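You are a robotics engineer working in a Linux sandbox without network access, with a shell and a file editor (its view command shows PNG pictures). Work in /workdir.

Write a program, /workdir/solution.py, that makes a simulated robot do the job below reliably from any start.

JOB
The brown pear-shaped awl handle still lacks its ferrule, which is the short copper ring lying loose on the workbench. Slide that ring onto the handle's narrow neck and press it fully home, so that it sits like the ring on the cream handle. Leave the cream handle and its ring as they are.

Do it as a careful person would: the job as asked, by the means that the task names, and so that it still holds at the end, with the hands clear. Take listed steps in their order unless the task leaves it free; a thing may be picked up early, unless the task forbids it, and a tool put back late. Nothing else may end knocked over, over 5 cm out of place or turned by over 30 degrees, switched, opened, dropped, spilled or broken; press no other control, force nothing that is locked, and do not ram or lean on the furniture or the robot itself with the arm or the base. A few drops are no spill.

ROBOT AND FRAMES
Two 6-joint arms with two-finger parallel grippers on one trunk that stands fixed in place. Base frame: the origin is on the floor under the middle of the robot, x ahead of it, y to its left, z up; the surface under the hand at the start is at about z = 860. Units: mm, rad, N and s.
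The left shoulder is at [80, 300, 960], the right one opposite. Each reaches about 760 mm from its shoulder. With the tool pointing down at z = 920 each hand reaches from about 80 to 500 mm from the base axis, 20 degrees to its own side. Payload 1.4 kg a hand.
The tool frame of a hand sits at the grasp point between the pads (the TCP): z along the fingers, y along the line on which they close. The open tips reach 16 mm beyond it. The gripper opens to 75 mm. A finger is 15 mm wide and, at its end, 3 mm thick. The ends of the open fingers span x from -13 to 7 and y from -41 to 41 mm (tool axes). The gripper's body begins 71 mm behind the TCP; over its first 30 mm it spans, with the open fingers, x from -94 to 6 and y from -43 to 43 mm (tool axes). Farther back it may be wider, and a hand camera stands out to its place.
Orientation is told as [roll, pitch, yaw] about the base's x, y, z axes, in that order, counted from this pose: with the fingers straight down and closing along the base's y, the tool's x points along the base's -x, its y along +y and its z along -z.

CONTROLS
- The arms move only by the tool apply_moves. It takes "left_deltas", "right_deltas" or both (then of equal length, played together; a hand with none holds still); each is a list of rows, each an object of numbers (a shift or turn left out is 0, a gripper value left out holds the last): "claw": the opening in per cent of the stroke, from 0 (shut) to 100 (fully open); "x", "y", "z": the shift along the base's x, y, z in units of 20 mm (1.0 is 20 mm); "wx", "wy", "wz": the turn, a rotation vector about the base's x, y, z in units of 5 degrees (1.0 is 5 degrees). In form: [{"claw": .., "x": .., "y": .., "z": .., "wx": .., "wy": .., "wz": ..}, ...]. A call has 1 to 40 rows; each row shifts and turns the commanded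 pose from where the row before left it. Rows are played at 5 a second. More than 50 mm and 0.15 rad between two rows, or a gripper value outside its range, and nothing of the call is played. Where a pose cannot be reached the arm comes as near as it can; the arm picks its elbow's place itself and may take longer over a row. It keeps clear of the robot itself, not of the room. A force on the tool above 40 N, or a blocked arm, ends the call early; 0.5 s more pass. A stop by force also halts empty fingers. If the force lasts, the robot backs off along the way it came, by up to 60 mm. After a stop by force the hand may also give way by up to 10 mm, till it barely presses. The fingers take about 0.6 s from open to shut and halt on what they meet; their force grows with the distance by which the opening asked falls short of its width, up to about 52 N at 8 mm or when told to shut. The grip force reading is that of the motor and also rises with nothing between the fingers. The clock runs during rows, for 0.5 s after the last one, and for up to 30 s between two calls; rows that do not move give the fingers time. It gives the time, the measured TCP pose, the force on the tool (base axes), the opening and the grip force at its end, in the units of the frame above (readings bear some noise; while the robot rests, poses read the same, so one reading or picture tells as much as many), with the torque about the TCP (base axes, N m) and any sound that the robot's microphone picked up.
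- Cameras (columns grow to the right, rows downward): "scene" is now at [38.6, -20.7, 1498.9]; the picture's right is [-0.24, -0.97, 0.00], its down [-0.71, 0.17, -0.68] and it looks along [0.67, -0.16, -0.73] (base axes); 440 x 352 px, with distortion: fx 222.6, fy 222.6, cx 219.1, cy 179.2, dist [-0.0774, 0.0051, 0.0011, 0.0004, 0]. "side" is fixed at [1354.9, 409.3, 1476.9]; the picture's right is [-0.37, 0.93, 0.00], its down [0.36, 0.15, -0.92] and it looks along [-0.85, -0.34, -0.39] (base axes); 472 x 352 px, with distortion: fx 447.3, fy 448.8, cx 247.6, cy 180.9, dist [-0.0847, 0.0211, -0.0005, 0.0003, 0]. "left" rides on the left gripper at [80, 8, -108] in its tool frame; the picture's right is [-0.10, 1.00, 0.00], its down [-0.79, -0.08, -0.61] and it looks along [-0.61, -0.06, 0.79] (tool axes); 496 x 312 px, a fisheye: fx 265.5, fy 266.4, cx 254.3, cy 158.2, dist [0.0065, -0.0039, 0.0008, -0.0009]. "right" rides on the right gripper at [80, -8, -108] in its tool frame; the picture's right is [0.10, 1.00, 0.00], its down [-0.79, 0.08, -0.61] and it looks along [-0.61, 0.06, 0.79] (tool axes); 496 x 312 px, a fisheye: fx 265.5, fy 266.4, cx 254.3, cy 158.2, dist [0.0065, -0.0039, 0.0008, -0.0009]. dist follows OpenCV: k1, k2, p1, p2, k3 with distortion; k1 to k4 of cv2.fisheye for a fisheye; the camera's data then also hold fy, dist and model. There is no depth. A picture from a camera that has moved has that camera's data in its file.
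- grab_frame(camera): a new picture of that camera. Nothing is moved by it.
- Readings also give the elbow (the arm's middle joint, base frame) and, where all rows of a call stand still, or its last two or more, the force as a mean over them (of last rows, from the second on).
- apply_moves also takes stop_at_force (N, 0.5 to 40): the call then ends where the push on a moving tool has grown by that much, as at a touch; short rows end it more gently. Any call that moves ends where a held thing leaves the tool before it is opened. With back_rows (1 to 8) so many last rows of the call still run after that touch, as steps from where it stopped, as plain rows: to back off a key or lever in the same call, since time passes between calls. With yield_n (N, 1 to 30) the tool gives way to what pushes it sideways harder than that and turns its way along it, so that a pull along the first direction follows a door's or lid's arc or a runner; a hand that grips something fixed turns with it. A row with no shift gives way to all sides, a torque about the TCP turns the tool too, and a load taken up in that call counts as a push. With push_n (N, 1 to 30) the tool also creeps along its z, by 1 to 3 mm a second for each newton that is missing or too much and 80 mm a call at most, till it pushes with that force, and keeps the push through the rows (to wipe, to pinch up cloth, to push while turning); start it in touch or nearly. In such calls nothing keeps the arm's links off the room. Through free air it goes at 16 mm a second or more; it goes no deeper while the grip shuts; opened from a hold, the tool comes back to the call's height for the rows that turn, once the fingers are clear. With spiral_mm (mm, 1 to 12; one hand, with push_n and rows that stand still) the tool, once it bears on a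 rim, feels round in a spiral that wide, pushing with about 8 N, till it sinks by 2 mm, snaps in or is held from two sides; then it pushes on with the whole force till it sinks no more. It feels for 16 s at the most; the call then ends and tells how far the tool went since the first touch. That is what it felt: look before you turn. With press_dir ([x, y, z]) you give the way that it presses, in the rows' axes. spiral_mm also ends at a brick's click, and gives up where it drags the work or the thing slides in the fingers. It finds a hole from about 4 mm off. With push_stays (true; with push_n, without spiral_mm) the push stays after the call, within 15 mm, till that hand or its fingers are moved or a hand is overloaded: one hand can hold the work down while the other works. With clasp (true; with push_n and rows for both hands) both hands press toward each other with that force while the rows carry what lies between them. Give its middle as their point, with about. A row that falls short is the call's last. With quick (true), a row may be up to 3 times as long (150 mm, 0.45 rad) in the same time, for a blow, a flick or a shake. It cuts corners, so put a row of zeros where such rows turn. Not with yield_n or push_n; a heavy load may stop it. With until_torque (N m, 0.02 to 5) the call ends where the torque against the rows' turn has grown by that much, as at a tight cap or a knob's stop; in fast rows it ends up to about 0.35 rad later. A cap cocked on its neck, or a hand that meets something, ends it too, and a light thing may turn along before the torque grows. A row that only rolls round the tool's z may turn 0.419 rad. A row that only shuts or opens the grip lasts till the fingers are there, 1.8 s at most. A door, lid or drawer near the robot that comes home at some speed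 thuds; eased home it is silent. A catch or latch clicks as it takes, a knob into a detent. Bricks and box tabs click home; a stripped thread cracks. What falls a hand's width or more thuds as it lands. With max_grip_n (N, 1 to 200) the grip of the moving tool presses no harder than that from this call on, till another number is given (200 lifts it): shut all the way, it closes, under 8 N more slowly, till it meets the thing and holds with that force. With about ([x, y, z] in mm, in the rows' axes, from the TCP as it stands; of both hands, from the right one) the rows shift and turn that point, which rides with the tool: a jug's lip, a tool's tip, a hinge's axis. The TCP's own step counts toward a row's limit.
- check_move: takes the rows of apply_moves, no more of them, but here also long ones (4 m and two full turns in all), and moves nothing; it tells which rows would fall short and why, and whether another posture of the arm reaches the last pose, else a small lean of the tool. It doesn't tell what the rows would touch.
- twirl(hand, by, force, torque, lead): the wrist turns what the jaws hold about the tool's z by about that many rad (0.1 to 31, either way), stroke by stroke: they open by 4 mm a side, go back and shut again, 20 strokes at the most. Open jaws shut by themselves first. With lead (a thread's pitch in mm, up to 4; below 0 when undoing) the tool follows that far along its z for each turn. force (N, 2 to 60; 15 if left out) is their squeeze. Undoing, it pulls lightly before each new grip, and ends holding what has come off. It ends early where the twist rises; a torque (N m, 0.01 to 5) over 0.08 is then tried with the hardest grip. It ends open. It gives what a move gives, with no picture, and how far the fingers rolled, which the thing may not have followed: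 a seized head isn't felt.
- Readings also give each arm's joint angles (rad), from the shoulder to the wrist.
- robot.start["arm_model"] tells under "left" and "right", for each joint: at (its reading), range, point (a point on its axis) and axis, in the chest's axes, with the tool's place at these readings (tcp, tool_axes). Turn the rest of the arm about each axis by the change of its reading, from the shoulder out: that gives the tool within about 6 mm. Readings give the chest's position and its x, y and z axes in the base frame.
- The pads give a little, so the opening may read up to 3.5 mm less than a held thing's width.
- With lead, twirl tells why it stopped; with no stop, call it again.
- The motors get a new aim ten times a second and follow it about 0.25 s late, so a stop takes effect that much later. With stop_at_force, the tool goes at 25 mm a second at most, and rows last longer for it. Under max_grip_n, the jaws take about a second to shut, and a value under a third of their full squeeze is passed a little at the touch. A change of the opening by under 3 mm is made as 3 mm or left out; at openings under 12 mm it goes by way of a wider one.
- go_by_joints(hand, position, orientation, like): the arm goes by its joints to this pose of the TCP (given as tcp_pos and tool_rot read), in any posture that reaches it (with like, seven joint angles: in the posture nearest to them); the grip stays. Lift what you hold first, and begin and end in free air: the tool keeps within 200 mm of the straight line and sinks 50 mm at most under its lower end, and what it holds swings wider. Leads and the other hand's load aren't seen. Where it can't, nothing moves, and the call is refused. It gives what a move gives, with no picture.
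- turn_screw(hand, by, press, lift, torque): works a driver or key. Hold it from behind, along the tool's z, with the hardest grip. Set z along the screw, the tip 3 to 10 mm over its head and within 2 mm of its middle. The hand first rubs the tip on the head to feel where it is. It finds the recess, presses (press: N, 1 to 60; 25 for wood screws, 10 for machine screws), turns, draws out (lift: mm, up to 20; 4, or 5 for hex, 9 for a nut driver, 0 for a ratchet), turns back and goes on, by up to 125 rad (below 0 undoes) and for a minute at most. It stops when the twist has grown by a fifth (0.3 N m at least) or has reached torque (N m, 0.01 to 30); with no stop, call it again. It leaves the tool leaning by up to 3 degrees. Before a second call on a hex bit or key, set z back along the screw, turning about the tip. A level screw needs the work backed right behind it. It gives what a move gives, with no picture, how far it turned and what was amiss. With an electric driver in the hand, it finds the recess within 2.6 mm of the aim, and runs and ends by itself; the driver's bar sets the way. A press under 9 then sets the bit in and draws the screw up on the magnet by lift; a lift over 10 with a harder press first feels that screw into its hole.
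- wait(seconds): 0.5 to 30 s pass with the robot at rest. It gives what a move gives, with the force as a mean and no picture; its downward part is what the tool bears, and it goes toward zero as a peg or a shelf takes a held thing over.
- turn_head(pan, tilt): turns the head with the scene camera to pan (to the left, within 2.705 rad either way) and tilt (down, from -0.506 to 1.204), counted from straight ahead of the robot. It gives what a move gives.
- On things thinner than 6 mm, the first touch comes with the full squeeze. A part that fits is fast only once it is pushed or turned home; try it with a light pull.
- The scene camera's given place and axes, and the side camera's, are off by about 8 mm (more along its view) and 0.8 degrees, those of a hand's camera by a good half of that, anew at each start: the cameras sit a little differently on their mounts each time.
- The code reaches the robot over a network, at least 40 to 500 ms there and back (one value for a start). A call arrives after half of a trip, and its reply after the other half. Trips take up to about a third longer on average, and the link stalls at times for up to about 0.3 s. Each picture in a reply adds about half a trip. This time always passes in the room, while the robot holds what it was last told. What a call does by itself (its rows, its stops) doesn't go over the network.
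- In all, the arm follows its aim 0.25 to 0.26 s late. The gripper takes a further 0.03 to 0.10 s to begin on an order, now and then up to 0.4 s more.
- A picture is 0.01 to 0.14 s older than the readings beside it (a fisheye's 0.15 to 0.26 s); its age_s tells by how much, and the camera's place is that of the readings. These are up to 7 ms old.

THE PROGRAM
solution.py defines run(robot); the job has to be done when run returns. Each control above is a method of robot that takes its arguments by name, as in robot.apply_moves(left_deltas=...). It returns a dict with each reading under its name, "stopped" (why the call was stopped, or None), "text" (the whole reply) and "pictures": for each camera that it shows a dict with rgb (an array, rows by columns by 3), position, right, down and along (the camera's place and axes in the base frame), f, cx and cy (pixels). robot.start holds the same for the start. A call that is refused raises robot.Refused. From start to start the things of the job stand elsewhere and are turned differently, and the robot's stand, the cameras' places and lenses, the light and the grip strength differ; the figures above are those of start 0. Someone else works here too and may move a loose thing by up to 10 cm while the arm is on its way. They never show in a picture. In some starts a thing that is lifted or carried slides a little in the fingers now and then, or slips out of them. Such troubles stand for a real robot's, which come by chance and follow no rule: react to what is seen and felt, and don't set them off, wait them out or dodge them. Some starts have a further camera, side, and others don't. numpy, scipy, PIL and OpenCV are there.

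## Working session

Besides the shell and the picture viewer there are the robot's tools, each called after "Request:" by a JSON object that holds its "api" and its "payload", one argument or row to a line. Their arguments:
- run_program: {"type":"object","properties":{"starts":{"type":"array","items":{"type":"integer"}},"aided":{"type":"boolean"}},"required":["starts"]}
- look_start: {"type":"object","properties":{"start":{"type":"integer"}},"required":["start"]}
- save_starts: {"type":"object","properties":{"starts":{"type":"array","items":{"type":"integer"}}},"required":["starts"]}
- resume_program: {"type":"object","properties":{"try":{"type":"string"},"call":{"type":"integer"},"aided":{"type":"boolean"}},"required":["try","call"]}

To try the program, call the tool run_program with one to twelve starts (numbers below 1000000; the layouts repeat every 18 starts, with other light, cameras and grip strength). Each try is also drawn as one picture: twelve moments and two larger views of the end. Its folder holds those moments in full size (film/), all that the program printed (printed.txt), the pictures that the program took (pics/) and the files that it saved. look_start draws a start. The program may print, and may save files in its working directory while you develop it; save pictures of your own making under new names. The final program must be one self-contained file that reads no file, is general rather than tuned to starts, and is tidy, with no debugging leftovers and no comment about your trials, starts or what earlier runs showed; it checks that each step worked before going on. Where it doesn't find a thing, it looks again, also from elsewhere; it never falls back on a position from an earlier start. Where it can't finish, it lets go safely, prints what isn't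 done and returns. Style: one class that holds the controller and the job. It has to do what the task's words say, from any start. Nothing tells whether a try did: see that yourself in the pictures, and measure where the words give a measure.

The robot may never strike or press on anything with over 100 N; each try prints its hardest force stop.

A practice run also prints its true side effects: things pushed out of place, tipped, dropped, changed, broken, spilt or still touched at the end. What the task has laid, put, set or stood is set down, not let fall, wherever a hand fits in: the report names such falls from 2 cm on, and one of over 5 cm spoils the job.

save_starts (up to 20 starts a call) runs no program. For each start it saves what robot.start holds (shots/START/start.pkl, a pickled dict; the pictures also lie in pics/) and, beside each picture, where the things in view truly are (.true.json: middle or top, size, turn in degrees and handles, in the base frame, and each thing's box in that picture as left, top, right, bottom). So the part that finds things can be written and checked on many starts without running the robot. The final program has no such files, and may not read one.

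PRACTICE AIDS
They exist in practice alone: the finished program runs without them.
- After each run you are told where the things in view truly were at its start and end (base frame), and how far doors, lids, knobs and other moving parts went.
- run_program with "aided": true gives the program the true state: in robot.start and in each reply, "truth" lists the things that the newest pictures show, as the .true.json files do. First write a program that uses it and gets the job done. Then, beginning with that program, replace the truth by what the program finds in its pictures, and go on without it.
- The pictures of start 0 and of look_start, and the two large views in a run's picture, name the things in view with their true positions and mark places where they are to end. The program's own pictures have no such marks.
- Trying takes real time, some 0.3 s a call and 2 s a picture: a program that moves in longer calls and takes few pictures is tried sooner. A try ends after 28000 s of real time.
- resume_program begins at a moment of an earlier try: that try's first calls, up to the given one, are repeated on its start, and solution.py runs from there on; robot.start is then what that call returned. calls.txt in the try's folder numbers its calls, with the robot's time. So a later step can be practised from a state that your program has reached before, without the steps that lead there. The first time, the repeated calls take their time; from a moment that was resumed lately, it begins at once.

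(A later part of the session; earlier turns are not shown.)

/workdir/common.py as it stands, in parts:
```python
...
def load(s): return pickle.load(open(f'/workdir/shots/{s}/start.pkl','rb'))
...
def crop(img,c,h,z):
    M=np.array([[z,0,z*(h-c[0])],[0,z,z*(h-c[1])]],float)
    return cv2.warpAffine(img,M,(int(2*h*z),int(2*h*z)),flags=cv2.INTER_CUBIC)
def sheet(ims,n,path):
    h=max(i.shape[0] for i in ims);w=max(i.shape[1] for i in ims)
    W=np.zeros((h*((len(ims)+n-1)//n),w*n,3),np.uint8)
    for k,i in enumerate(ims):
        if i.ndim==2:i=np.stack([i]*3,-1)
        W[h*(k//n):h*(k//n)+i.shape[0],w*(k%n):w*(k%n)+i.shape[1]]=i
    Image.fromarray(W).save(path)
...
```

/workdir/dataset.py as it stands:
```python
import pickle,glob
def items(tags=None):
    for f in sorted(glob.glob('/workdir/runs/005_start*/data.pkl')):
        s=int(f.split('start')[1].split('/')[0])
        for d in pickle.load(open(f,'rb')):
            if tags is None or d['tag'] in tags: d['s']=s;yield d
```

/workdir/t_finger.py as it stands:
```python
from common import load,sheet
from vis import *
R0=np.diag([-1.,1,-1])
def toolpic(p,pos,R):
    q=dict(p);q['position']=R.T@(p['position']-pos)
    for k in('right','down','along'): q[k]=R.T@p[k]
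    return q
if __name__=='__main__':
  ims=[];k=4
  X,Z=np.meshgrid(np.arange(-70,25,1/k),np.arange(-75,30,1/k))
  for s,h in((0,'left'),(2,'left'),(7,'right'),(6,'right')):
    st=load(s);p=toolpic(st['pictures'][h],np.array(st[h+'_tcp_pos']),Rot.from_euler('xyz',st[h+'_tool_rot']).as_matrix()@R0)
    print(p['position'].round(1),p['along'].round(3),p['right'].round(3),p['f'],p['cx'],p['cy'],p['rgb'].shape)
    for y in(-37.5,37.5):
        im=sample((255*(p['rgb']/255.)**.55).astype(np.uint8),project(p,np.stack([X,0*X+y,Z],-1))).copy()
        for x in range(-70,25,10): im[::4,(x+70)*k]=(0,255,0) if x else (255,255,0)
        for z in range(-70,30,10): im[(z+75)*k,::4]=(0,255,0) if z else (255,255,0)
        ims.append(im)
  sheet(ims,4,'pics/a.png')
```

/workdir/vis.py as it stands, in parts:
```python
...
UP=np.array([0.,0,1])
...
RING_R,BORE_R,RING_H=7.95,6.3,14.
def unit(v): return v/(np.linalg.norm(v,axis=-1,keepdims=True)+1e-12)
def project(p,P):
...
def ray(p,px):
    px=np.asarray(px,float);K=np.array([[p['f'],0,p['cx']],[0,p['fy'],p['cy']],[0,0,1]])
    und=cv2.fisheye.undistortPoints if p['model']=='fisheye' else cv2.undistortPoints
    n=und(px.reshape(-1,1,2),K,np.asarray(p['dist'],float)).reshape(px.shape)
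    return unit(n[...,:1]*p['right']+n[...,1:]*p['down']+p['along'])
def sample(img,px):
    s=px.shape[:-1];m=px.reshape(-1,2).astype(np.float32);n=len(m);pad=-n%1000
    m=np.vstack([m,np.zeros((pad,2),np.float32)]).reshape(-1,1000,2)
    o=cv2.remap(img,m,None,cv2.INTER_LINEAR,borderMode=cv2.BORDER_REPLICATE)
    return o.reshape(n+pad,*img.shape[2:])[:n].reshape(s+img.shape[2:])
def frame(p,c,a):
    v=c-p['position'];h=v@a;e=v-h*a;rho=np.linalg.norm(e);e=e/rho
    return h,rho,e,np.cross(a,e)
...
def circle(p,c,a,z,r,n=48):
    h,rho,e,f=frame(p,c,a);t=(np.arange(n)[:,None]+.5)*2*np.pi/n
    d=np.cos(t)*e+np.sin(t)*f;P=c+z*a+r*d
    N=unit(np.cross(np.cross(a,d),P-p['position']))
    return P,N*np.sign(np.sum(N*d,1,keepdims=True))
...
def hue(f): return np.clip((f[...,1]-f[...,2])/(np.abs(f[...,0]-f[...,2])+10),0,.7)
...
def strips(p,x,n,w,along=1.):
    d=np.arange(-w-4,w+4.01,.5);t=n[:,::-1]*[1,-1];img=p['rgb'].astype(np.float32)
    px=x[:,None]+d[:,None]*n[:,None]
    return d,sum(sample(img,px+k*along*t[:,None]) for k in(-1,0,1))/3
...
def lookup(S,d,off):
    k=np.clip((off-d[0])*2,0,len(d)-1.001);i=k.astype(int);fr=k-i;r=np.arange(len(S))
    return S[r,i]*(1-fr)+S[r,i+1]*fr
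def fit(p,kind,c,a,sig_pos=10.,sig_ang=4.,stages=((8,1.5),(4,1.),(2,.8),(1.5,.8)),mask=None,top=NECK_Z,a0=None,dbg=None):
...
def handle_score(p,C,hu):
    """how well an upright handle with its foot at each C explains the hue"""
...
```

```bash
cd /workdir; cat >> vis.py <<'E'
from scipy.optimize import least_squares
def ring_score(p,C,lum):
    t=np.arange(12)*np.pi/6;d=np.stack([np.cos(t),np.sin(t),0*t],1)
    g=lambda Q:sample(lum,project(p,Q))
    inner=g(C[:,None]+np.vstack([d[::2]*3.6,0*d[:1]]));rim=g(C[:,None]+d*7.6)
    return np.sort(rim,1)[:,:8].mean(1)-np.sort(inner,1)[:,2:].mean(1)
GAMMA=1.
def ring_photo(p,c,a,a0=None,sig_ang=4.,dims=None,dbg=None,sig=.9):
    """fit a drawn, blurred ring to the picture"""
    a0=a if a0 is None else a0;mid=c+7*a;D=np.linalg.norm(mid-p['position']);k=p['f']/D;x0=project(p,mid)
    h=int(10.6*k+4);xs=np.arange(-h,h+1)+int(round(x0[0]));ys=np.arange(-h,h+1)+int(round(x0[1]));H,W=p['rgb'].shape[:2]
    px=np.stack(np.meshgrid(xs,ys),-1).astype(float);img=sample(p['rgb'].astype(np.float32),px)
    img=255*(img/255)**GAMMA
    m=2;n=2*h+1;g=(np.arange(n*m)+.5)/m-.5
    V=ray(p,np.stack(np.meshgrid(xs[0]+g,ys[0]+g),-1)).astype(np.float32)
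    w0=(px>=0).all(-1)&(px<[W,H]).all(-1)
    U=(px-x0)/h;poly=np.stack([1+0*U[...,0],U[...,0],U[...,1],U[...,0]**2,U[...,0]*U[...,1],U[...,1]**2],-1)
    hh,rho,e,f=frame(p,mid,a);v=unit(mid-p['position']);B=np.array([f,np.cross(v,f),v])
    def pose(x):
        b=Rot.from_rotvec(np.radians(x[3]*e+x[4]*f)).apply(a);return mid+x[:3]@B-7*b,b
    def step(val):
        gy,gx=np.gradient(val);return np.clip(.5-val/(np.hypot(gx,gy)+1e-6)/1.5,0,1)
    def basis(x):
        cc,b=pose(x);ro,ri,ht=(RING_R,BORE_R,RING_H) if dims is None else dims
        o=p['position']-cc;oz=o@b;e1=unit(oz*b-o);e2=np.cross(b,e1);d=-(o@e1)
        vx,vy,vz=V@e1,V@e2,V@b;s=np.hypot(vx,vy);side=d*vy/s;fwd=d*vx/s
        slope=np.minimum(vz/s,-1e-3);ut=np.clip((ht-oz)/slope-fwd,-60,60);ub=np.clip(-oz/slope-fwd,-60,60)
        rt=np.hypot(side,ut);rs=np.hypot(side,np.clip(0,ut,ub))
        top,bore,body=step(rt-ro),step(rt-ri),step(rs-ro);rim=top-bore;wall=np.maximum(body-top,0)
        t=np.clip(side/ro,-1,1);hz=np.clip((oz+slope*(fwd-ro*np.sqrt(1-t*t)))/ht,0,1)
        L=[1-top-wall,bore,rim,rim*t,rim*ut/ro]
        for kn in np.linspace(-1,1,5):
            hat=wall*np.maximum(0,1-2*np.abs(t-kn));L+=[hat*hz**2,hat*(1-hz**2)]
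        L=np.stack(L,-1).astype(np.float32);L=cv2.GaussianBlur(L,(0,0),m*max(x[5],.2))
        L=L.reshape(n,m,n,m,-1).mean((1,3))
        return np.concatenate([L[...,:1]*poly,L[...,1:]],-1).reshape(n*n,-1),rs[::m,::m].ravel()
    x=np.array([0,0,0,0,0,sig]);Y=img.reshape(-1,3);A,rs=basis(x);w1=w0.ravel()*np.clip((RING_R+1+3/k-rs)*k,0,1);w=w1
    def res(x):
        A=basis(x)[0]*w[:,None];co=np.linalg.solve(A.T@A+1e-2*np.eye(A.shape[1]),A.T@(Y*w[:,None]));return A@co-Y*w[:,None]
    def prior(x): return np.r_[np.degrees(np.cross(a0,pose(x)[1]))/sig_ang,(x[5]-.9)/.5]
    steps=np.array([.1,.1,.02*D,1,1,.05])*.5
    for it in range(9):
        r=res(x)
        if it in(2,4):
            er=np.linalg.norm(r,axis=1)/np.maximum(w,1e-3);s=np.median(er[w1>.5])*2.5;w=w1/np.sqrt(1+(er/s)**2);r=res(x)
        s=np.sqrt(np.sum(r**2)/np.sum(w**2)/3)*3
        full=lambda r,x:np.r_[r.ravel()/s,prior(x)];r0=full(r,x)
        J=np.stack([(full(res(x+dx),x+dx)-r0)/dx.sum() for dx in np.diag(steps)],1)
        dx=-np.linalg.solve(J.T@J+1e-6*np.eye(6),J.T@r0);x=x+dx/max(1,np.max(np.abs(dx)/[1,1,.06*D,4,4,.3]))
    cc,b=pose(x);r=res(x)
    if dbg is not None:
        A=basis(x)[0];Aw=A*w[:,None];co=np.linalg.solve(Aw.T@Aw+1e-2*np.eye(A.shape[1]),Aw.T@(Y*w[:,None]));dbg['im']=np.clip(np.hstack([img,(A@co).reshape(n,n,3)]),0,255).astype(np.uint8)
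    Pw=poly.reshape(-1,6)*w[:,None];Yw=Y*w[:,None];base=Yw-Pw@np.linalg.lstsq(Pw,Yw,rcond=None)[0]
    return dict(c=cc,a=b,blur=x[5],q=1-np.sum(r**2)/np.sum(base**2),rms=s/3,cov=np.sqrt(np.diag(np.linalg.inv(J.T@J))))
E
cat > t_ring2.py <<'E'
from common import sheet
import pickle,time,vis,sys
from vis import *
np.set_printoptions(suppress=True,precision=1,linewidth=200)
from dataset import items
res=pickle.load(open('rfits.pkl','rb'));ims=[];out=[]
for d,(p,r) in zip(items(('r_far','r_mid','r_near')),res):
    if r['q']<.2: continue
    t0=time.time();dbg={};c=p['position']+(r['c']+7*r['a']-p['position'])*.92-7*UP
    r=ring_photo(p,c,UP,dbg=dbg);r=ring_photo(p,r['c'],r['a'],UP,dbg=dbg);T=d['T']['copper ferrule']
    print(d['s'],d['tag'],r['c']+7*r['a']-T,'dist',round(np.linalg.norm(T-p['position'])),round(np.linalg.norm(r['c']+7*r['a']-p['position'])-np.linalg.norm(T-p['position']),1),np.degrees(r['a'][:2]),round(r['blur'],2),round(r['q'],3),round(r['rms'],1),r['cov'],round(time.time()-t0,2))
    ims.append(cv2.resize(dbg['im'][::-1],(220,110),interpolation=cv2.INTER_CUBIC));out.append((d['tag'],p,r))
sheet(ims,6,'pics/a.png')
for g in (1,):
  for dims in((7.95,6.3,14),(7.95,6.1,14),(7.95,6.5,14),(7.95,6.7,14),(7.95,6.3,13.6),(7.95,6.3,14.4)):
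    vis.GAMMA=g;print(g,dims,np.mean([1-ring_photo(p,r['c'],r['a'],UP,dims=dims)['q'] for t,p,r in out if t=='r_near']))
E
OMP_NUM_THREADS=1 python3 t_ring2.py
```

```text
1 r_far [14.  13.4 12.1] dist 260 7.2 [-5.4 -0.5] 0.54 0.956 5.9 [0.  0.  1.  0.3 0.4 0. ] 0.12
1 r_mid [ 9.4 13.5 12. ] dist 186 5.9 [-5.6 -0.7] 0.53 0.969 6.0 [0.  0.  0.4 0.2 0.2 0. ] 0.16
1 r_near [ 3.5 12.7 12. ] dist 150 4.1 [-5.8 -0.7] 0.59 0.966 5.1 [0.  0.  0.3 0.1 0.1 0. ] 0.22
13 r_far [-0.1  3.3  4.3] dist 264 -1.7 [ 0.5 -0.7] 0.78 0.962 6.8 [0.  0.1 1.1 0.4 0.4 0. ] 0.12
13 r_mid [-1.6  1.1  2. ] dist 182 -1.9 [-0.5  0.7] 0.69 0.962 6.2 [0.  0.  0.4 0.2 0.2 0. ] 0.18
13 r_near [-2.4  1.2  5.5] dist 147 -3.5 [-1.2 -0.1] 0.77 0.951 5.1 [0.  0.  0.3 0.1 0.2 0. ] 0.25
16 r_far [ 6.2  5.8 -1.9] dist 268 7.5 [ 1.1 -3.2] 0.67 0.964 7.8 [0.  0.1 1.1 0.4 0.4 0. ] 0.11
16 r_mid [3.3 7.4 1.5] dist 181 4.6 [ 0.3 -3.6] 0.58 0.964 7.3 [0.  0.  0.4 0.2 0.2 0. ] 0.17
16 r_near [1.7 6.1 3.3] dist 146 2.8 [ 0.5 -3.5] 0.62 0.962 6.2 [0.  0.  0.3 0.1 0.2 0. ] 0.24
22 r_far [  5.1 -12.  -20.3] dist 261 13.4 [2.6 5.1] 0.83 0.93 3.4 [0.1 0.1 2.  0.8 0.8 0.1] 0.12
22 r_mid [  5.7  -8.3 -15.9] dist 184 10.7 [4.6 4.5] 0.77 0.952 3.8 [0.  0.  0.8 0.3 0.4 0. ] 0.17
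22 r_near [ 13.5  -2.4 -17.1] dist 144 17.9 [2.7 2.9] 0.72 0.929 4.1 [0.1 0.1 0.9 0.4 0.4 0.1] 0.24
3 r_mid [ 5.7 -5.   9.5] dist 209 -2.1 [ 1.2 -2.2] 0.71 0.944 4.4 [0.1 0.1 1.1 0.4 0.5 0.1] 0.16
3 r_near [ -9.1 -10.5  -6.4] dist 173 -8.1 [ 3.3 -1.1] 0.67 0.957 4.0 [0.  0.  0.6 0.3 0.3 0. ] 0.21
5 r_far [10.2 24.2 12.9] dist 267 9.7 [-4.4 -0.2] 0.71 0.965 5.6 [0.  0.1 1.2 0.3 0.5 0. ] 0.12
5 r_mid [ 5.2 20.  15.4] dist 184 5.7 [-4.8 -0.2] 0.6 0.969 5.8 [0.  0.  0.5 0.2 0.2 0. ] 0.17
6 r_far [10.1 11.4 -1.8] dist 261 12.1 [ 0.3 -1.9] 1.05 0.96 8.4 [0.1 0.1 1.5 0.4 0.6 0. ] 0.13
6 r_mid [3.  5.6 2. ] dist 182 3.2 [ 0.6 -0.7] 1.03 0.953 9.2 [0.  0.  0.6 0.3 0.3 0. ] 0.19
6 r_near [4.3 5.4 5.4] dist 145 3.6 [-0.4 -1. ] 1.04 0.951 6.6 [0.  0.  0.4 0.2 0.2 0. ] 0.27
9 r_far [  6.8  -8.3 -19.4] dist 269 14.7 [4.1 1.5] 1.03 0.958 6.9 [0.1 0.1 1.6 0.5 0.6 0. ] 0.12
9 r_mid [  4.1  -4.9 -14.7] dist 185 9.9 [4.3 1.8] 1.09 0.968 5.2 [0.  0.  0.6 0.2 0.3 0. ] 0.19
9 r_near [  7.7  -2.9 -10.3] dist 147 9.6 [4.2 1.4] 1.04 0.959 4.5 [0.  0.  0.4 0.2 0.2 0. ] 0.25
1 (7.95, 6.3, 14) 0.04590397039825305
1 (7.95, 6.1, 14) 0.04615174431302444
1 (7.95, 6.5, 14) 0.04777342019843394
1 (7.95, 6.7, 14) 0.05045585891653591
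1 (7.95, 6.3, 13.6) 0.04833984528329798
1 (7.95, 6.3, 14.4) 0.04333462069426021
```

View /workdir/pics/a.png

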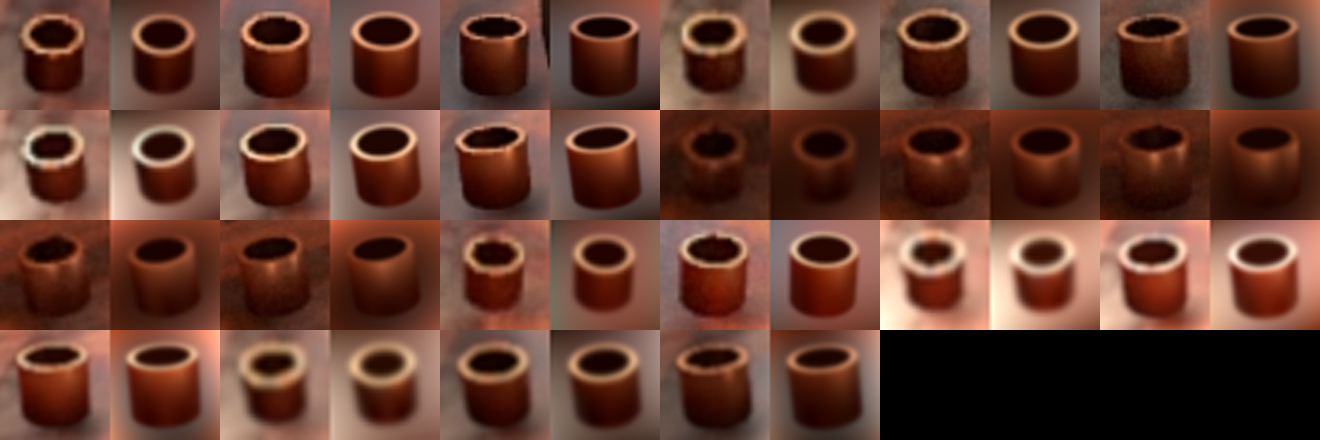

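```bash
cd /workdir; cat >> vis.py <<'E'
def finger_outline(w):
    zf=np.arange(-32,12.1,2);zo=np.arange(-43,12.1,1.5);P=[];T=[];N=[]
    for sg in(1,-1):
        P+=[[np.interp(z,[-32,12],[-38.2,-7.6]),sg*w/2,z] for z in zf];T+=[[.57,0,.82]]*len(zf);N+=[[-.8,0,.6]]*len(zf)
        P+=[[6.8,sg*(w/2+np.interp(z,[-41,-26,-11,4,16],[19.2,12.8,6.7,4.1,1.2])),z] for z in zo];T+=[[0,-sg*.3,.95]]*len(zo);N+=[[0,sg*.95,.3]]*len(zo)
        P+=[[5.5,sg*(w/2+y),16] for y in(-.5,0,.5)];T+=[[0,1,0]]*3;N+=[[.8,0,.6]]*3
    return np.array(P),np.array(T,float),np.array(N,float)
def mount_shift(p,pos,R,w):
    P,T,N=finger_outline(w);P,T,N=P@R.T+pos,T@R.T,N@R.T;rng=np.random.default_rng(0);tot=np.zeros(3)
    for wd,sig in((16,2.),(5,1.),(2,.8)):
        Q=P-tot;x=project(p,Q);n=unit(project(p,Q+.1*T)-x)[:,::-1]*[1,-1];d,F=strips(p,x,n,wd)
        g=gaussian_filter1d(F,2*sig,1,order=1)*5*sig;e=np.sqrt(np.mean(g,-1)**2+3*(g[...,0]-g[...,1])**2);S=e/(e+30)
        J=np.stack([np.sum((project(p,Q+.1*v)-x)*n,1)*10 for v in np.eye(3)],1)
        L=np.linalg.cholesky(np.linalg.inv(J.T@J/len(J)));best=np.zeros(3);sc=wd*.4
        for it in range(7):
            C=best+sc*rng.normal(size=(800,3))@L.T;C[0]=best;best=C[lookup(S,d,C@J.T).sum(1).argmax()];sc*=.5
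        tot-=best
    return R.T@tot,lookup(S,d,J@best).mean()
def cone(p,c,ang=7,scales=(.87,1,1.15),step=1.5):
    v=c-p['position'];D=np.linalg.norm(v);f=unit(np.cross(v,UP));u=unit(np.cross(f,v));k=D*np.radians(ang)
    g=np.arange(-k,k,step);A,B=[m.reshape(-1,1) for m in np.meshgrid(g,g)]
    return np.vstack([p['position']+(v+A*f+B*u)*s for s in scales])
def finger_mask(p,pos,R,w,grow=2):
    m=np.zeros(p['rgb'].shape[:2],np.uint8)
    for sg in(1,-1):
        prof=[(16,-5,1.5),(4,-13.5,4.1),(-11,-24,6.7),(-26,-34,12.8),(-41,-45,19.2),(-62,-60,29)]
        for (z0,x0,t0),(z1,x1,t1) in zip(prof,prof[1:]):
            Q=np.array([[x,sg*(w/2+y),z] for z,xf,t in((z0,x0,t0),(z1,x1,t1)) for x,y in((xf,0),(6.8,0),(6.8,t))])
            cv2.fillConvexPoly(m,cv2.convexHull(np.round(project(p,Q@R.T+pos)).astype(np.int32)),1)
    m[int(project(p,np.array([-47,0,-44.])@R.T+pos)[1]):]=1
    return cv2.dilate(m,np.ones((2*grow+1,)*2,np.uint8)).astype(np.float32)
E
python3 - <<'E'
from common import load
from vis import *
from t_finger import R0
o=[]
for s in range(18):
    st=load(s)
    for h in('left','right'):
        d,q=mount_shift(st['pictures'][h],np.array(st[h+'_tcp_pos']),Rot.from_euler('xyz',st[h+'_tool_rot']).as_matrix()@R0,75);o.append(np.r_[d,q])
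print(np.mean(o,0),np.std(o,0),np.min(o,0),np.max(o,0))
E
cat > exp_head.py <<'E'
import pickle
np.set_printoptions(suppress=True,precision=1,linewidth=200)
R0=np.diag([-1.,1,-1])
BASE={'left':np.array([60.,300]),'right':np.array([60.,-300])}
TIP=np.array([5.,0,15.5])
def posture(az,tilt,up=UP):
    return Rot.from_rotvec(np.cross(UP,up)).as_matrix()@Rot.from_euler('z',az).as_matrix()@Rot.from_euler('y',-np.radians(tilt)).as_matrix()@R0
def aim(h,p):
    az=np.arctan2(*(p[:2]-BASE[h])[::-1]);return az,np.array([np.cos(az),np.sin(az),0]),np.array([-np.sin(az),np.cos(az),0])
class X:
    def __init__(s,robot):
        s.robot=robot;s.r=robot.start;s.shift={h:np.zeros(3) for h in BASE};s.D=[];s.T={};s.out=open('log.txt','w');s.n=0;s.upd(s.r)
    def log(s,*a): print(s.n,*a,file=s.out,flush=True)
    def upd(s,r):
        for t in r.get('truth',[]):
            if t['name']=='walnut awl handle': s.T['handle']=np.array(t['centre']);s.T['htilt']=t['tilt']
            if t['name']=='copper ferrule' and t['centre'][0]<780: s.T['ring']=np.array(t['centre']);s.T['rtilt']=t['tilt']
    def pose(s,h): return np.array(s.r[h+'_tcp_pos']),Rot.from_euler('xyz',s.r[h+'_tool_rot']).as_matrix()@R0
    def rows(s,h,d,w=np.zeros(3),claw=None,n=None,still=1,**kw):
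        n=n or int(max(1,np.ceil(np.linalg.norm(d)/25),np.ceil(np.linalg.norm(w)/.1)))
        row=dict(zip(('x','y','z','wx','wy','wz'),[float(v) for v in np.r_[np.array(d)/20,w/np.radians(5)]/n]))
        if claw is not None: row['claw']=claw
        p0=s.pose(h)[0];s.r=s.robot.apply_moves(**{h+'_deltas':[row]*n+[{'x':0}]*still},**kw);s.upd(s.r);s.n+=1
        az,u,t=aim(h,p0);B=np.array([u,t,UP])
        s.log('  mv',h,'d',B@d,'moved',B@(s.pose(h)[0]-p0),'F',B@s.r[h+'_wrist_force'],'w',s.r[h+'_grip_width'],s.r['stopped'] or '',[l for l in s.r['text'].split('\n') if 'sound' in l or 'click' in l] or '')
    def go(s,h,p,R=None,**kw):
        p0,Ra=s.pose(h);s.rows(h,p-p0,np.zeros(3) if R is None else Rot.from_matrix(R@Ra.T).as_rotvec(),**kw)
    def settle(s,h,p,R=None,tol=1.,tries=5,gain=.7):
        for k in range(tries):
            p0,Ra=s.pose(h);w=np.zeros(3) if R is None else Rot.from_matrix(R@Ra.T).as_rotvec()
            if np.linalg.norm(p-p0)<tol and np.linalg.norm(w)<.015: break
            s.rows(h,(p-p0)*gain,w*gain,n=2)
    def look(s,h,tag=''):
        g=s.robot.grab_frame(camera=h);s.upd(g);p=g['pictures'][h];s.n+=1
        if h in BASE: p['position']=p['position']+s.pose(h)[1]@s.shift[h]
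        s.D.append(dict(tag=tag,cam=h,pic=p,T=dict(s.T),pose=s.pose(h) if h in BASE else None,width=s.r.get(h+'_grip_width'),n=s.n));return p
    def save(s): pickle.dump(s.D,open('data.pkl','wb'))
    def mask(s,h,p): return finger_mask(p,*s.pose(h),s.r[h+'_grip_width'])
    def see_ring(s,h,c,up,ang,tag):
        p=s.look(h,tag);lum=np.log(cv2.GaussianBlur(p['rgb'].astype(np.float32),(0,0),.6)@np.float32([.6,.3,.1])+10)
        C=cone(p,c+14*UP,ang,step=1.);sc=ring_score(p,C,lum)-9*sample(s.mask(h,p),project(p,C));c=C[sc.argmax()]
        c=p['position']+unit(c-p['position'])*np.linalg.norm(C[len(C)//2]-p['position'])-14*up
        r=ring_photo(p,c,up);r=ring_photo(p,r['c'],r['a'],up);s.log('ring',tag,r['c'],np.degrees(r['a'][:2]),round(r['q'],3),s.T['ring']);return r['c'],r['a']
    def see_handle(s,h,c,up,tag,search=True,top=80,extra=None):
        p=s.look(h,tag);m=s.mask(h,p)
        if extra is not None: cv2.fillConvexPoly(m,cv2.convexHull(np.round(project(p,extra)).astype(np.int32)),1)
        if search:
            hu=hue(cv2.GaussianBlur(p['rgb'].astype(np.float32),(0,0),1));C=cone(p,c+40*UP)-40*UP;c=C[handle_score(p,C,hu).argmax()]
        r=fit(p,'handle',c,up,sig_pos=10,mask=m,top=top);s.log('handle',tag,r['c'],np.degrees(r['a'][:2]),round(r['q'],3),s.T['handle'],s.T['htilt']);return r['c'],r['a']
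    def calibrate(s):
        for h,sg in(('left',-1),('right',1)):
            s.rows(h,110*UP);az=sg*.3;s.go(h,np.r_[BASE[h]+410*np.array([np.cos(az),np.sin(az)]),1010],posture(az,12))
            s.shift[h],q=mount_shift(s.look(h,'survey'),*s.pose(h),75.);s.log('mount',h,s.shift[h],q)
    def pick(s,tilt,gap=4.):
        h='right';c=s.T['ring']-7*UP;az,u,t=aim(h,c);up=UP
        s.go(h,c+125*UP-60*u,posture(az,tilt-10),claw=60);c,a=s.see_ring(h,c,up,8,'far');up=unit(up+2*a)
        for height in(50,18,6,0):
            R=posture(az,tilt,up);p=c+(gap+height)*up-2.5*u-R@TIP
            s.go(h,p+2*UP*(height<10),R);s.settle(h,p,R,tol=2 if height>10 else 1.);c,a=s.see_ring(h,c,up,5 if height>20 else 2,f'at{height}');up=unit(up+2*a)
        s.rows(h,np.zeros(3),claw=0,still=4);s.look(h,'shut')
        pos,R=s.pose(h);s.held=R.T@(c-pos)*[1,0,1];s.axis=unit(R.T@up*[1,0,1]);s.log('held',s.held,np.degrees(np.arctan2(-s.axis[0],-s.axis[2])))
        s.rows(h,25*UP,n=3);s.look(h,'lifted');return up
E
cat > exp1.py <<'E'
def run(robot):
    s=X(robot);s.calibrate();h='right';tilt=38
    up=s.pick(tilt)
    c=s.T['handle']-40*UP;az,u,t=aim(h,c)
    s.rows(h,85*UP)
    R=posture(az,tilt,up);s.go(h,c+115*UP-45*u-R@s.held,R)
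    c,a=s.see_handle(h,c,up,'back');up=a
    azl,ul,tl=aim('left',c);s.go('left',s.T['handle']+45*UP-110*ul,posture(azl,42))
    def ring():
        pos,R=s.pose(h);return pos+R@s.held,R@s.axis
    def blob():
        b,x=ring();return np.vstack([circle(dict(position=b+[9,0,0]),b,x,z,10.,12)[0] for z in(-1,15)])
    for height in(14,7):
        R=posture(az,tilt,up);R=Rot.from_rotvec(np.cross(R@s.axis,up)).as_matrix()@R
        p=c+(80+height)*up-R@s.held;s.go(h,p+3*UP,R);s.settle(h,p,R)
        c,a=s.see_handle(h,c,up,f'above{height}',False,extra=blob());up=unit(up+a);s.look('left',f'above{height}')
        s.log('offset',np.array([u,t,UP])@(ring()[0]-c-80*a),'true',np.array([u,t,UP])@(s.T['ring']-s.T['handle']-[0,0,47]),s.T['rtilt'])
    for k in range(14):
        e=c+80*a-ring()[0];e-=up*(e@up)
        s.rows(h,-2.5*up+e*.6*(k<3),n=2)
        c,a=s.see_handle(h,c,up,f'down{k}',False,extra=blob())
        if k%2: s.look('left',f'down{k}')
        s.log('offset',np.array([u,t,UP])@(ring()[0]-c-80*a),'true',np.array([u,t,UP])@(s.T['ring']-s.T['handle']-[0,0,47]),s.T['rtilt'],s.T['htilt'])
    s.save()
E
cat vis.py exp_head.py exp1.py > solution.py
```

```text
[-0.1967875   0.26730556 -0.97650319  0.53709898] [3.42317015 2.79760576 3.85320199 0.0741748 ] [-8.08364772 -7.35217208 -7.67222754  0.4032494 ] [5.79792504 6.39696971 7.96681113 0.66460151]
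```

Request:
{"api": "run_program", "payload": {
  "starts": [10],
  "aided": true
}}

```text
start 10: the program ran to its end; ended at 94 s after 80 calls; force stops 0; side effects: ferrule is still touched; picture: runs/006_start10/film.png
truly, at the start (base frame, mm): walnut awl handle middle [489.0, 62.0, 900.0], turned 56.0 degrees; copper ferrule middle [530.0, -50.0, 867.0], turned -90.0 degrees; caliper slider middle [706.0, -291.0, 864.0], slid to -0.0 (shut 0.0, open 120.0); sliding caliper middle [714.0, -230.0, 863.0], turned 90.0 degrees; half-inch copper pipe middle [765.0, -245.0, 868.0], turned -89.0 degrees; speed dial middle [682.0, 544.0, 967.0], turned to 0.0 degrees (shut 0.0, open 270.0); pencil middle [750.0, -80.0, 864.0], turned -5.0 degrees; lathe switch middle [687.0, 592.0, 965.0], turned to -16.0 degrees (shut -16.0, open 16.0); maple blank middle [750.0, 70.0, 880.0], turned 2.0 degrees; steel awl shaft middle [819.0, -220.0, 862.0], turned 0.0 degrees; spindle gouge middle [861.0, 287.0, 877.0], turned -1.0 degrees
truly, at the end (base frame, mm): walnut awl handle middle [499.0, 70.0, 902.0], turned 57.0 degrees; copper ferrule middle [509.0, 79.0, 950.0], turned -73.0 degrees; maple blank middle [750.0, 70.0, 880.0], turned 2.0 degrees; cherry blank middle [755.0, -5.0, 880.0], turned -3.0 degrees; pencil middle [750.0, -80.0, 864.0], turned -5.0 degrees; parting tool middle [861.0, 219.0, 877.0], turned 1.0 degrees; round-nose scraper middle [861.0, 151.0, 877.0], turned -2.0 degrees; sliding caliper middle [714.0, -230.0, 863.0], turned 90.0 degrees; spindle gouge middle [861.0, 287.0, 877.0], turned -1.0 degrees; copper ferrule middle [910.0, -10.0, 933.0], turned -90.0 degrees; maple awl handle middle [910.0, -10.0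, 900.0], turned -90.0 degrees; half-inch copper pipe middle [765.0, -245.0, 868.0], turned -89.0 degrees; caliper slider middle [706.0, -291.0, 864.0], slid to -0.0 (shut 0.0, open 120.0); steel awl shaft middle [819.0, -220.0, 862.0], turned 0.0 degrees
truly, parts that move: caliper slider slides from 0 (shut) to 120 (open) mm: -0 at the start, -0 to -0 on the way, -0 at the end; speed dial turns from 0 (shut) to 270 (open) degrees: 0 at the start, 0 to 0 on the way, 0 at the end; lathe switch turns from -16 (shut) to 16 (open) degrees: -16 at the start, -16 to -16 on the way, -16 at the end
```

```bash
cd /workdir; d=$(ls -d runs/* | tail -1); cut -c1-150 $d/log.txt | grep -v "handle down" | tail -62; cat > show.py <<'E'
import sys
from common import *
d=sys.argv[1];sel=sys.argv[2].split(',');h=int(sys.argv[3]) if len(sys.argv)>3 else 55
ims=[]
for x in pickle.load(open(d+'/data.pkl','rb')):
    if x['tag'] in sel or sel==['all']:
        p=x['pic'];pos,R=x['pose']
        c=project(p,pos+R@[5,0,15.5]) if x['cam']=='right' else project(p,x['T']['handle']+[0,0,35])
        im=crop(p['rgb'],c,h,110/h)[::-1,::-1].copy();cv2.putText(im,x['tag'],(2,12),0,.45,(0,255,0));ims.append(im)
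sheet(ims,6,'pics/a.png')
E
python3 show.py $d at0,shut,lifted,above14,above7,down1,down3,down7,down13
```

```text
11   mv right d [2.4 0.1 2.9] moved [4.7 0.2 5.7] F [-3.7 -0.6 -1.2] w 44.8  
12   mv right d [-0.9 -0.  -1.1] moved [0.1 0.8 0. ] F [ 0.6 -0.1 -0.2] w 44.8  
13   mv right d [-0.9 -0.5 -1.1] moved [-0.4 -1.4 -1.1] F [0.3 1.1 1.4] w 44.8  
14 ring at50 [531.5 -47.5 864.3] [-0.5 -1.2] 0.962 [530. -50. 867.]
15   mv right d [ -3.2  -4.  -30.9] moved [ -1.9  -1.5 -28.7] F [-0.6  1.   1.2] w 44.8  
16   mv right d [-0.9 -1.8 -1.5] moved [-1.5 -2.5 -2.6] F [0.1 0.3 1.5] w 44.8  
17 ring at18 [532.2 -48.3 864.2] [ 0.4 -2. ] 0.953 [530. -50. 867.]
18   mv right d [ 0.8 -1.3 -9.7] moved [ 0.7 -2.1 -6.8] F [-0.1  0.6  1. ] w 44.8  
19   mv right d [ 0.   0.6 -3.4] moved [ 0.2  0.2 -4.9] F [ 0.3 -0.6  1.6] w 44.8  
20 ring at6 [530.6 -49.4 864.8] [ 0.2 -1.2] 0.955 [530. -50. 867.]
21   mv right d [-2.   0.7 -3.4] moved [-1.2 -0.1 -4. ] F [-1.4 -0.4  0.7] w 44.8  
22   mv right d [-0.6  0.5 -1. ] moved [-1.7 -0.  -3.8] F [ 0.2 -0.5 -0.1] w 44.8  
23   mv right d [0.6 0.5 1.7] moved [0.1 0.8 0. ] F [-0.9 -0.6  0.4] w 44.8  
24   mv right d [ 0.5 -0.   1.7] moved [ 0.3 -0.4  0.5] F [ 5.2 -0.9  0.5] w 44.8  
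25   mv right d [0.3 0.3 1.3] moved [-0.   0.4 -0.1] F [ 1.2 -0.7  0.1] w 44.8  
26   mv right d [0.3 0.  1.4] moved [-0.1  0.   0. ] F [-1.6 -1.1 -1.5] w 44.8  
27 ring at0 [529.9 -47.  865.3] [-0.  -1.8] 0.944 [530. -50. 867.]
28   mv right d [0. 0. 0.] moved [0.6 0.3 0. ] F [ 2.1 -0.   0.7] w 15.2  
29 held [ 3.6  0.  18.6] 37.772878477279185
30   mv right d [ 0.  0. 25.] moved [-1.1  0.1 15.4] F [ 0.6 -1.1 -2.6] w 15.2  
32   mv right d [ 0.  0. 85.] moved [-2.2  0.1 85.7] F [ 0.6  0.1 -2.1] w 15.2  
33   mv right d [-25.5 106.    8.6] moved [-24.7 106.7  14. ] F [8.  1.  2.6] w 15.2  
34 handle back [484.8  68.5 868. ] [ 1.4 -1.1] 0.25 [489.  62. 900.] 0
35   mv left d [-35.6 -78.6 -69.4] moved [-31.1 -77.4 -71.8] F [3.1 0.3 0.6] w 75.2  
36   mv right d [ 47.3   4.4 -14.6] moved [47.8  1.6 -3.2] F [-8.9  0.2 -3.1] w 15.2  
37   mv right d [ -0.3   2.  -10.1] moved [  0.8   2.8 -10.5] F [-7.3 -0.5 -3.6] w 15.2  
38   mv right d [-0.9  0.1 -2.7] moved [-1.   0.3 -4.7] F [-9.5 -1.3 -1.7] w 15.2  
39 handle above14 [487.6  68.4 865.3] [ 1.4 -1.2] 0.273 [489.  62. 900.] 0
40 offset [-1.5  1.9 15.9] true [ 0.5  2.2 15. ] 1
41   mv right d [ 1.6 -2.  -5.9] moved [ 2.3 -0.9 -2.8] F [ 4.2 -0.5  0.8] w 15.2  
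42   mv right d [-0.4 -0.8 -4.3] moved [-0.6 -0.2 -5.5] F [ 2.2 -0.6  2.3] w 15.2  
43   mv right d [-0.1 -0.6 -0.4] moved [-0.1 -0.2 -0.3] F [0.7 0.3 0.7] w 15.2  
44 handle above7 [487.1  66.3 865.5] [ 2.3 -0.5] 0.244 [489.  62. 900.] 0
45 offset [0.2 1.9 7.1] true [2.7 1.6 6. ] 1
46   mv right d [-0.1 -1.2 -2.5] moved [-0.4 -1.  -5.8] F [3.  0.1 1.9] w 15.2  
47 offset [0.7 1.5 0.6] true [1.3 1.5 0. ] 2 0
48   mv right d [-0.4 -0.8 -2.5] moved [ 2.  -0.8 -0.3] F [3.  0.3 2.5] w 15.2  
50 offset [1.1 1.9 0.4] true [3.5 1.  0. ] 1 1
51   mv right d [-0.7 -1.1 -2.5] moved [ 3.6 -0.3  0.7] F [6.6 0.3 4. ] w 15.2  
52 offset [2.7 1.9 0.4] true [4.9 1.1 0. ] 1 3
53   mv right d [-0.   0.1 -2.5] moved [ 0.2 -0.1 -0.1] F [5.6 0.5 4.2] w 15.2  
55 offset [2.  1.7 0.5] true [4.9 1.1 0. ] 1 3
56   mv right d [-0.   0.1 -2.5] moved [ 0.5  0.1 -0.1] F [ 5.5 -0.5  4.8] w 15.2  
57 offset [ 3.7  1.6 -0.1] true [4.9 1.1 0. ] 1 4
58   mv right d [-0.   0.1 -2.5] moved [ 2.5 -0.1  0.4] F [6.2 0.2 4.9] w 15.2  
60 offset [6.1 1.5 0.2] true [6.3 1.2 1. ] 2 6
61   mv right d [-0.   0.1 -2.5] moved [0.8 0.3 0. ] F [3.3 0.1 4.7] w 15.2  
62 offset [5.6 1.5 0.1] true [6.3 1.2 1. ] 2 6
63   mv right d [-0.   0.1 -2.5] moved [ 2.6 -0.1  0.1] F [6.1 0.4 5.1] w 15.2  
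65 offset [6.6 1.7 0.2] true [8.5 0.7 1. ] 3 8
66   mv right d [-0.   0.1 -2.5] moved [ 0.7 -0.2  0.2] F [5.5 0.3 5.4] w 15.2  
67 offset [5.5 1.8 0.8] true [8.5 0.7 1. ] 3 8
68   mv right d [-0.   0.1 -2.5] moved [ 1.  -0.1 -0.1] F [4.6 0.4 6.6] w 15.2  
70 offset [7.1 1.8 0.5] true [8.5 0.7 1. ] 3 9
71   mv right d [-0.   0.1 -2.5] moved [ 2.7 -0.3  0. ] F [4.6 0.7 5.7] w 15.2  
72 offset [8.4 1.8 0.5] true [9.1 1.5 1. ] 4 11
73   mv right d [-0.   0.1 -2.5] moved [1.5 0.1 0.2] F [4.7 0.7 5.3] w 15.2  
75 offset [8.5 1.7 0.8] true [11.3  1.   1. ] 5 12
76   mv right d [-0.   0.1 -2.5] moved [ 2.9  0.2 -0.1] F [4.7 0.3 5.7] w 15.2  
77 offset [10.4  2.   0.7] true [11.3  1.   1. ] 5 14
78   mv right d [-0.   0.1 -2.5] moved [ 1.5 -0.4 -0.1] F [5.2 0.9 5.8] w 15.2  
80 offset [11.2  1.7  0.8] true [13.4  0.4  1. ] 6 16
```

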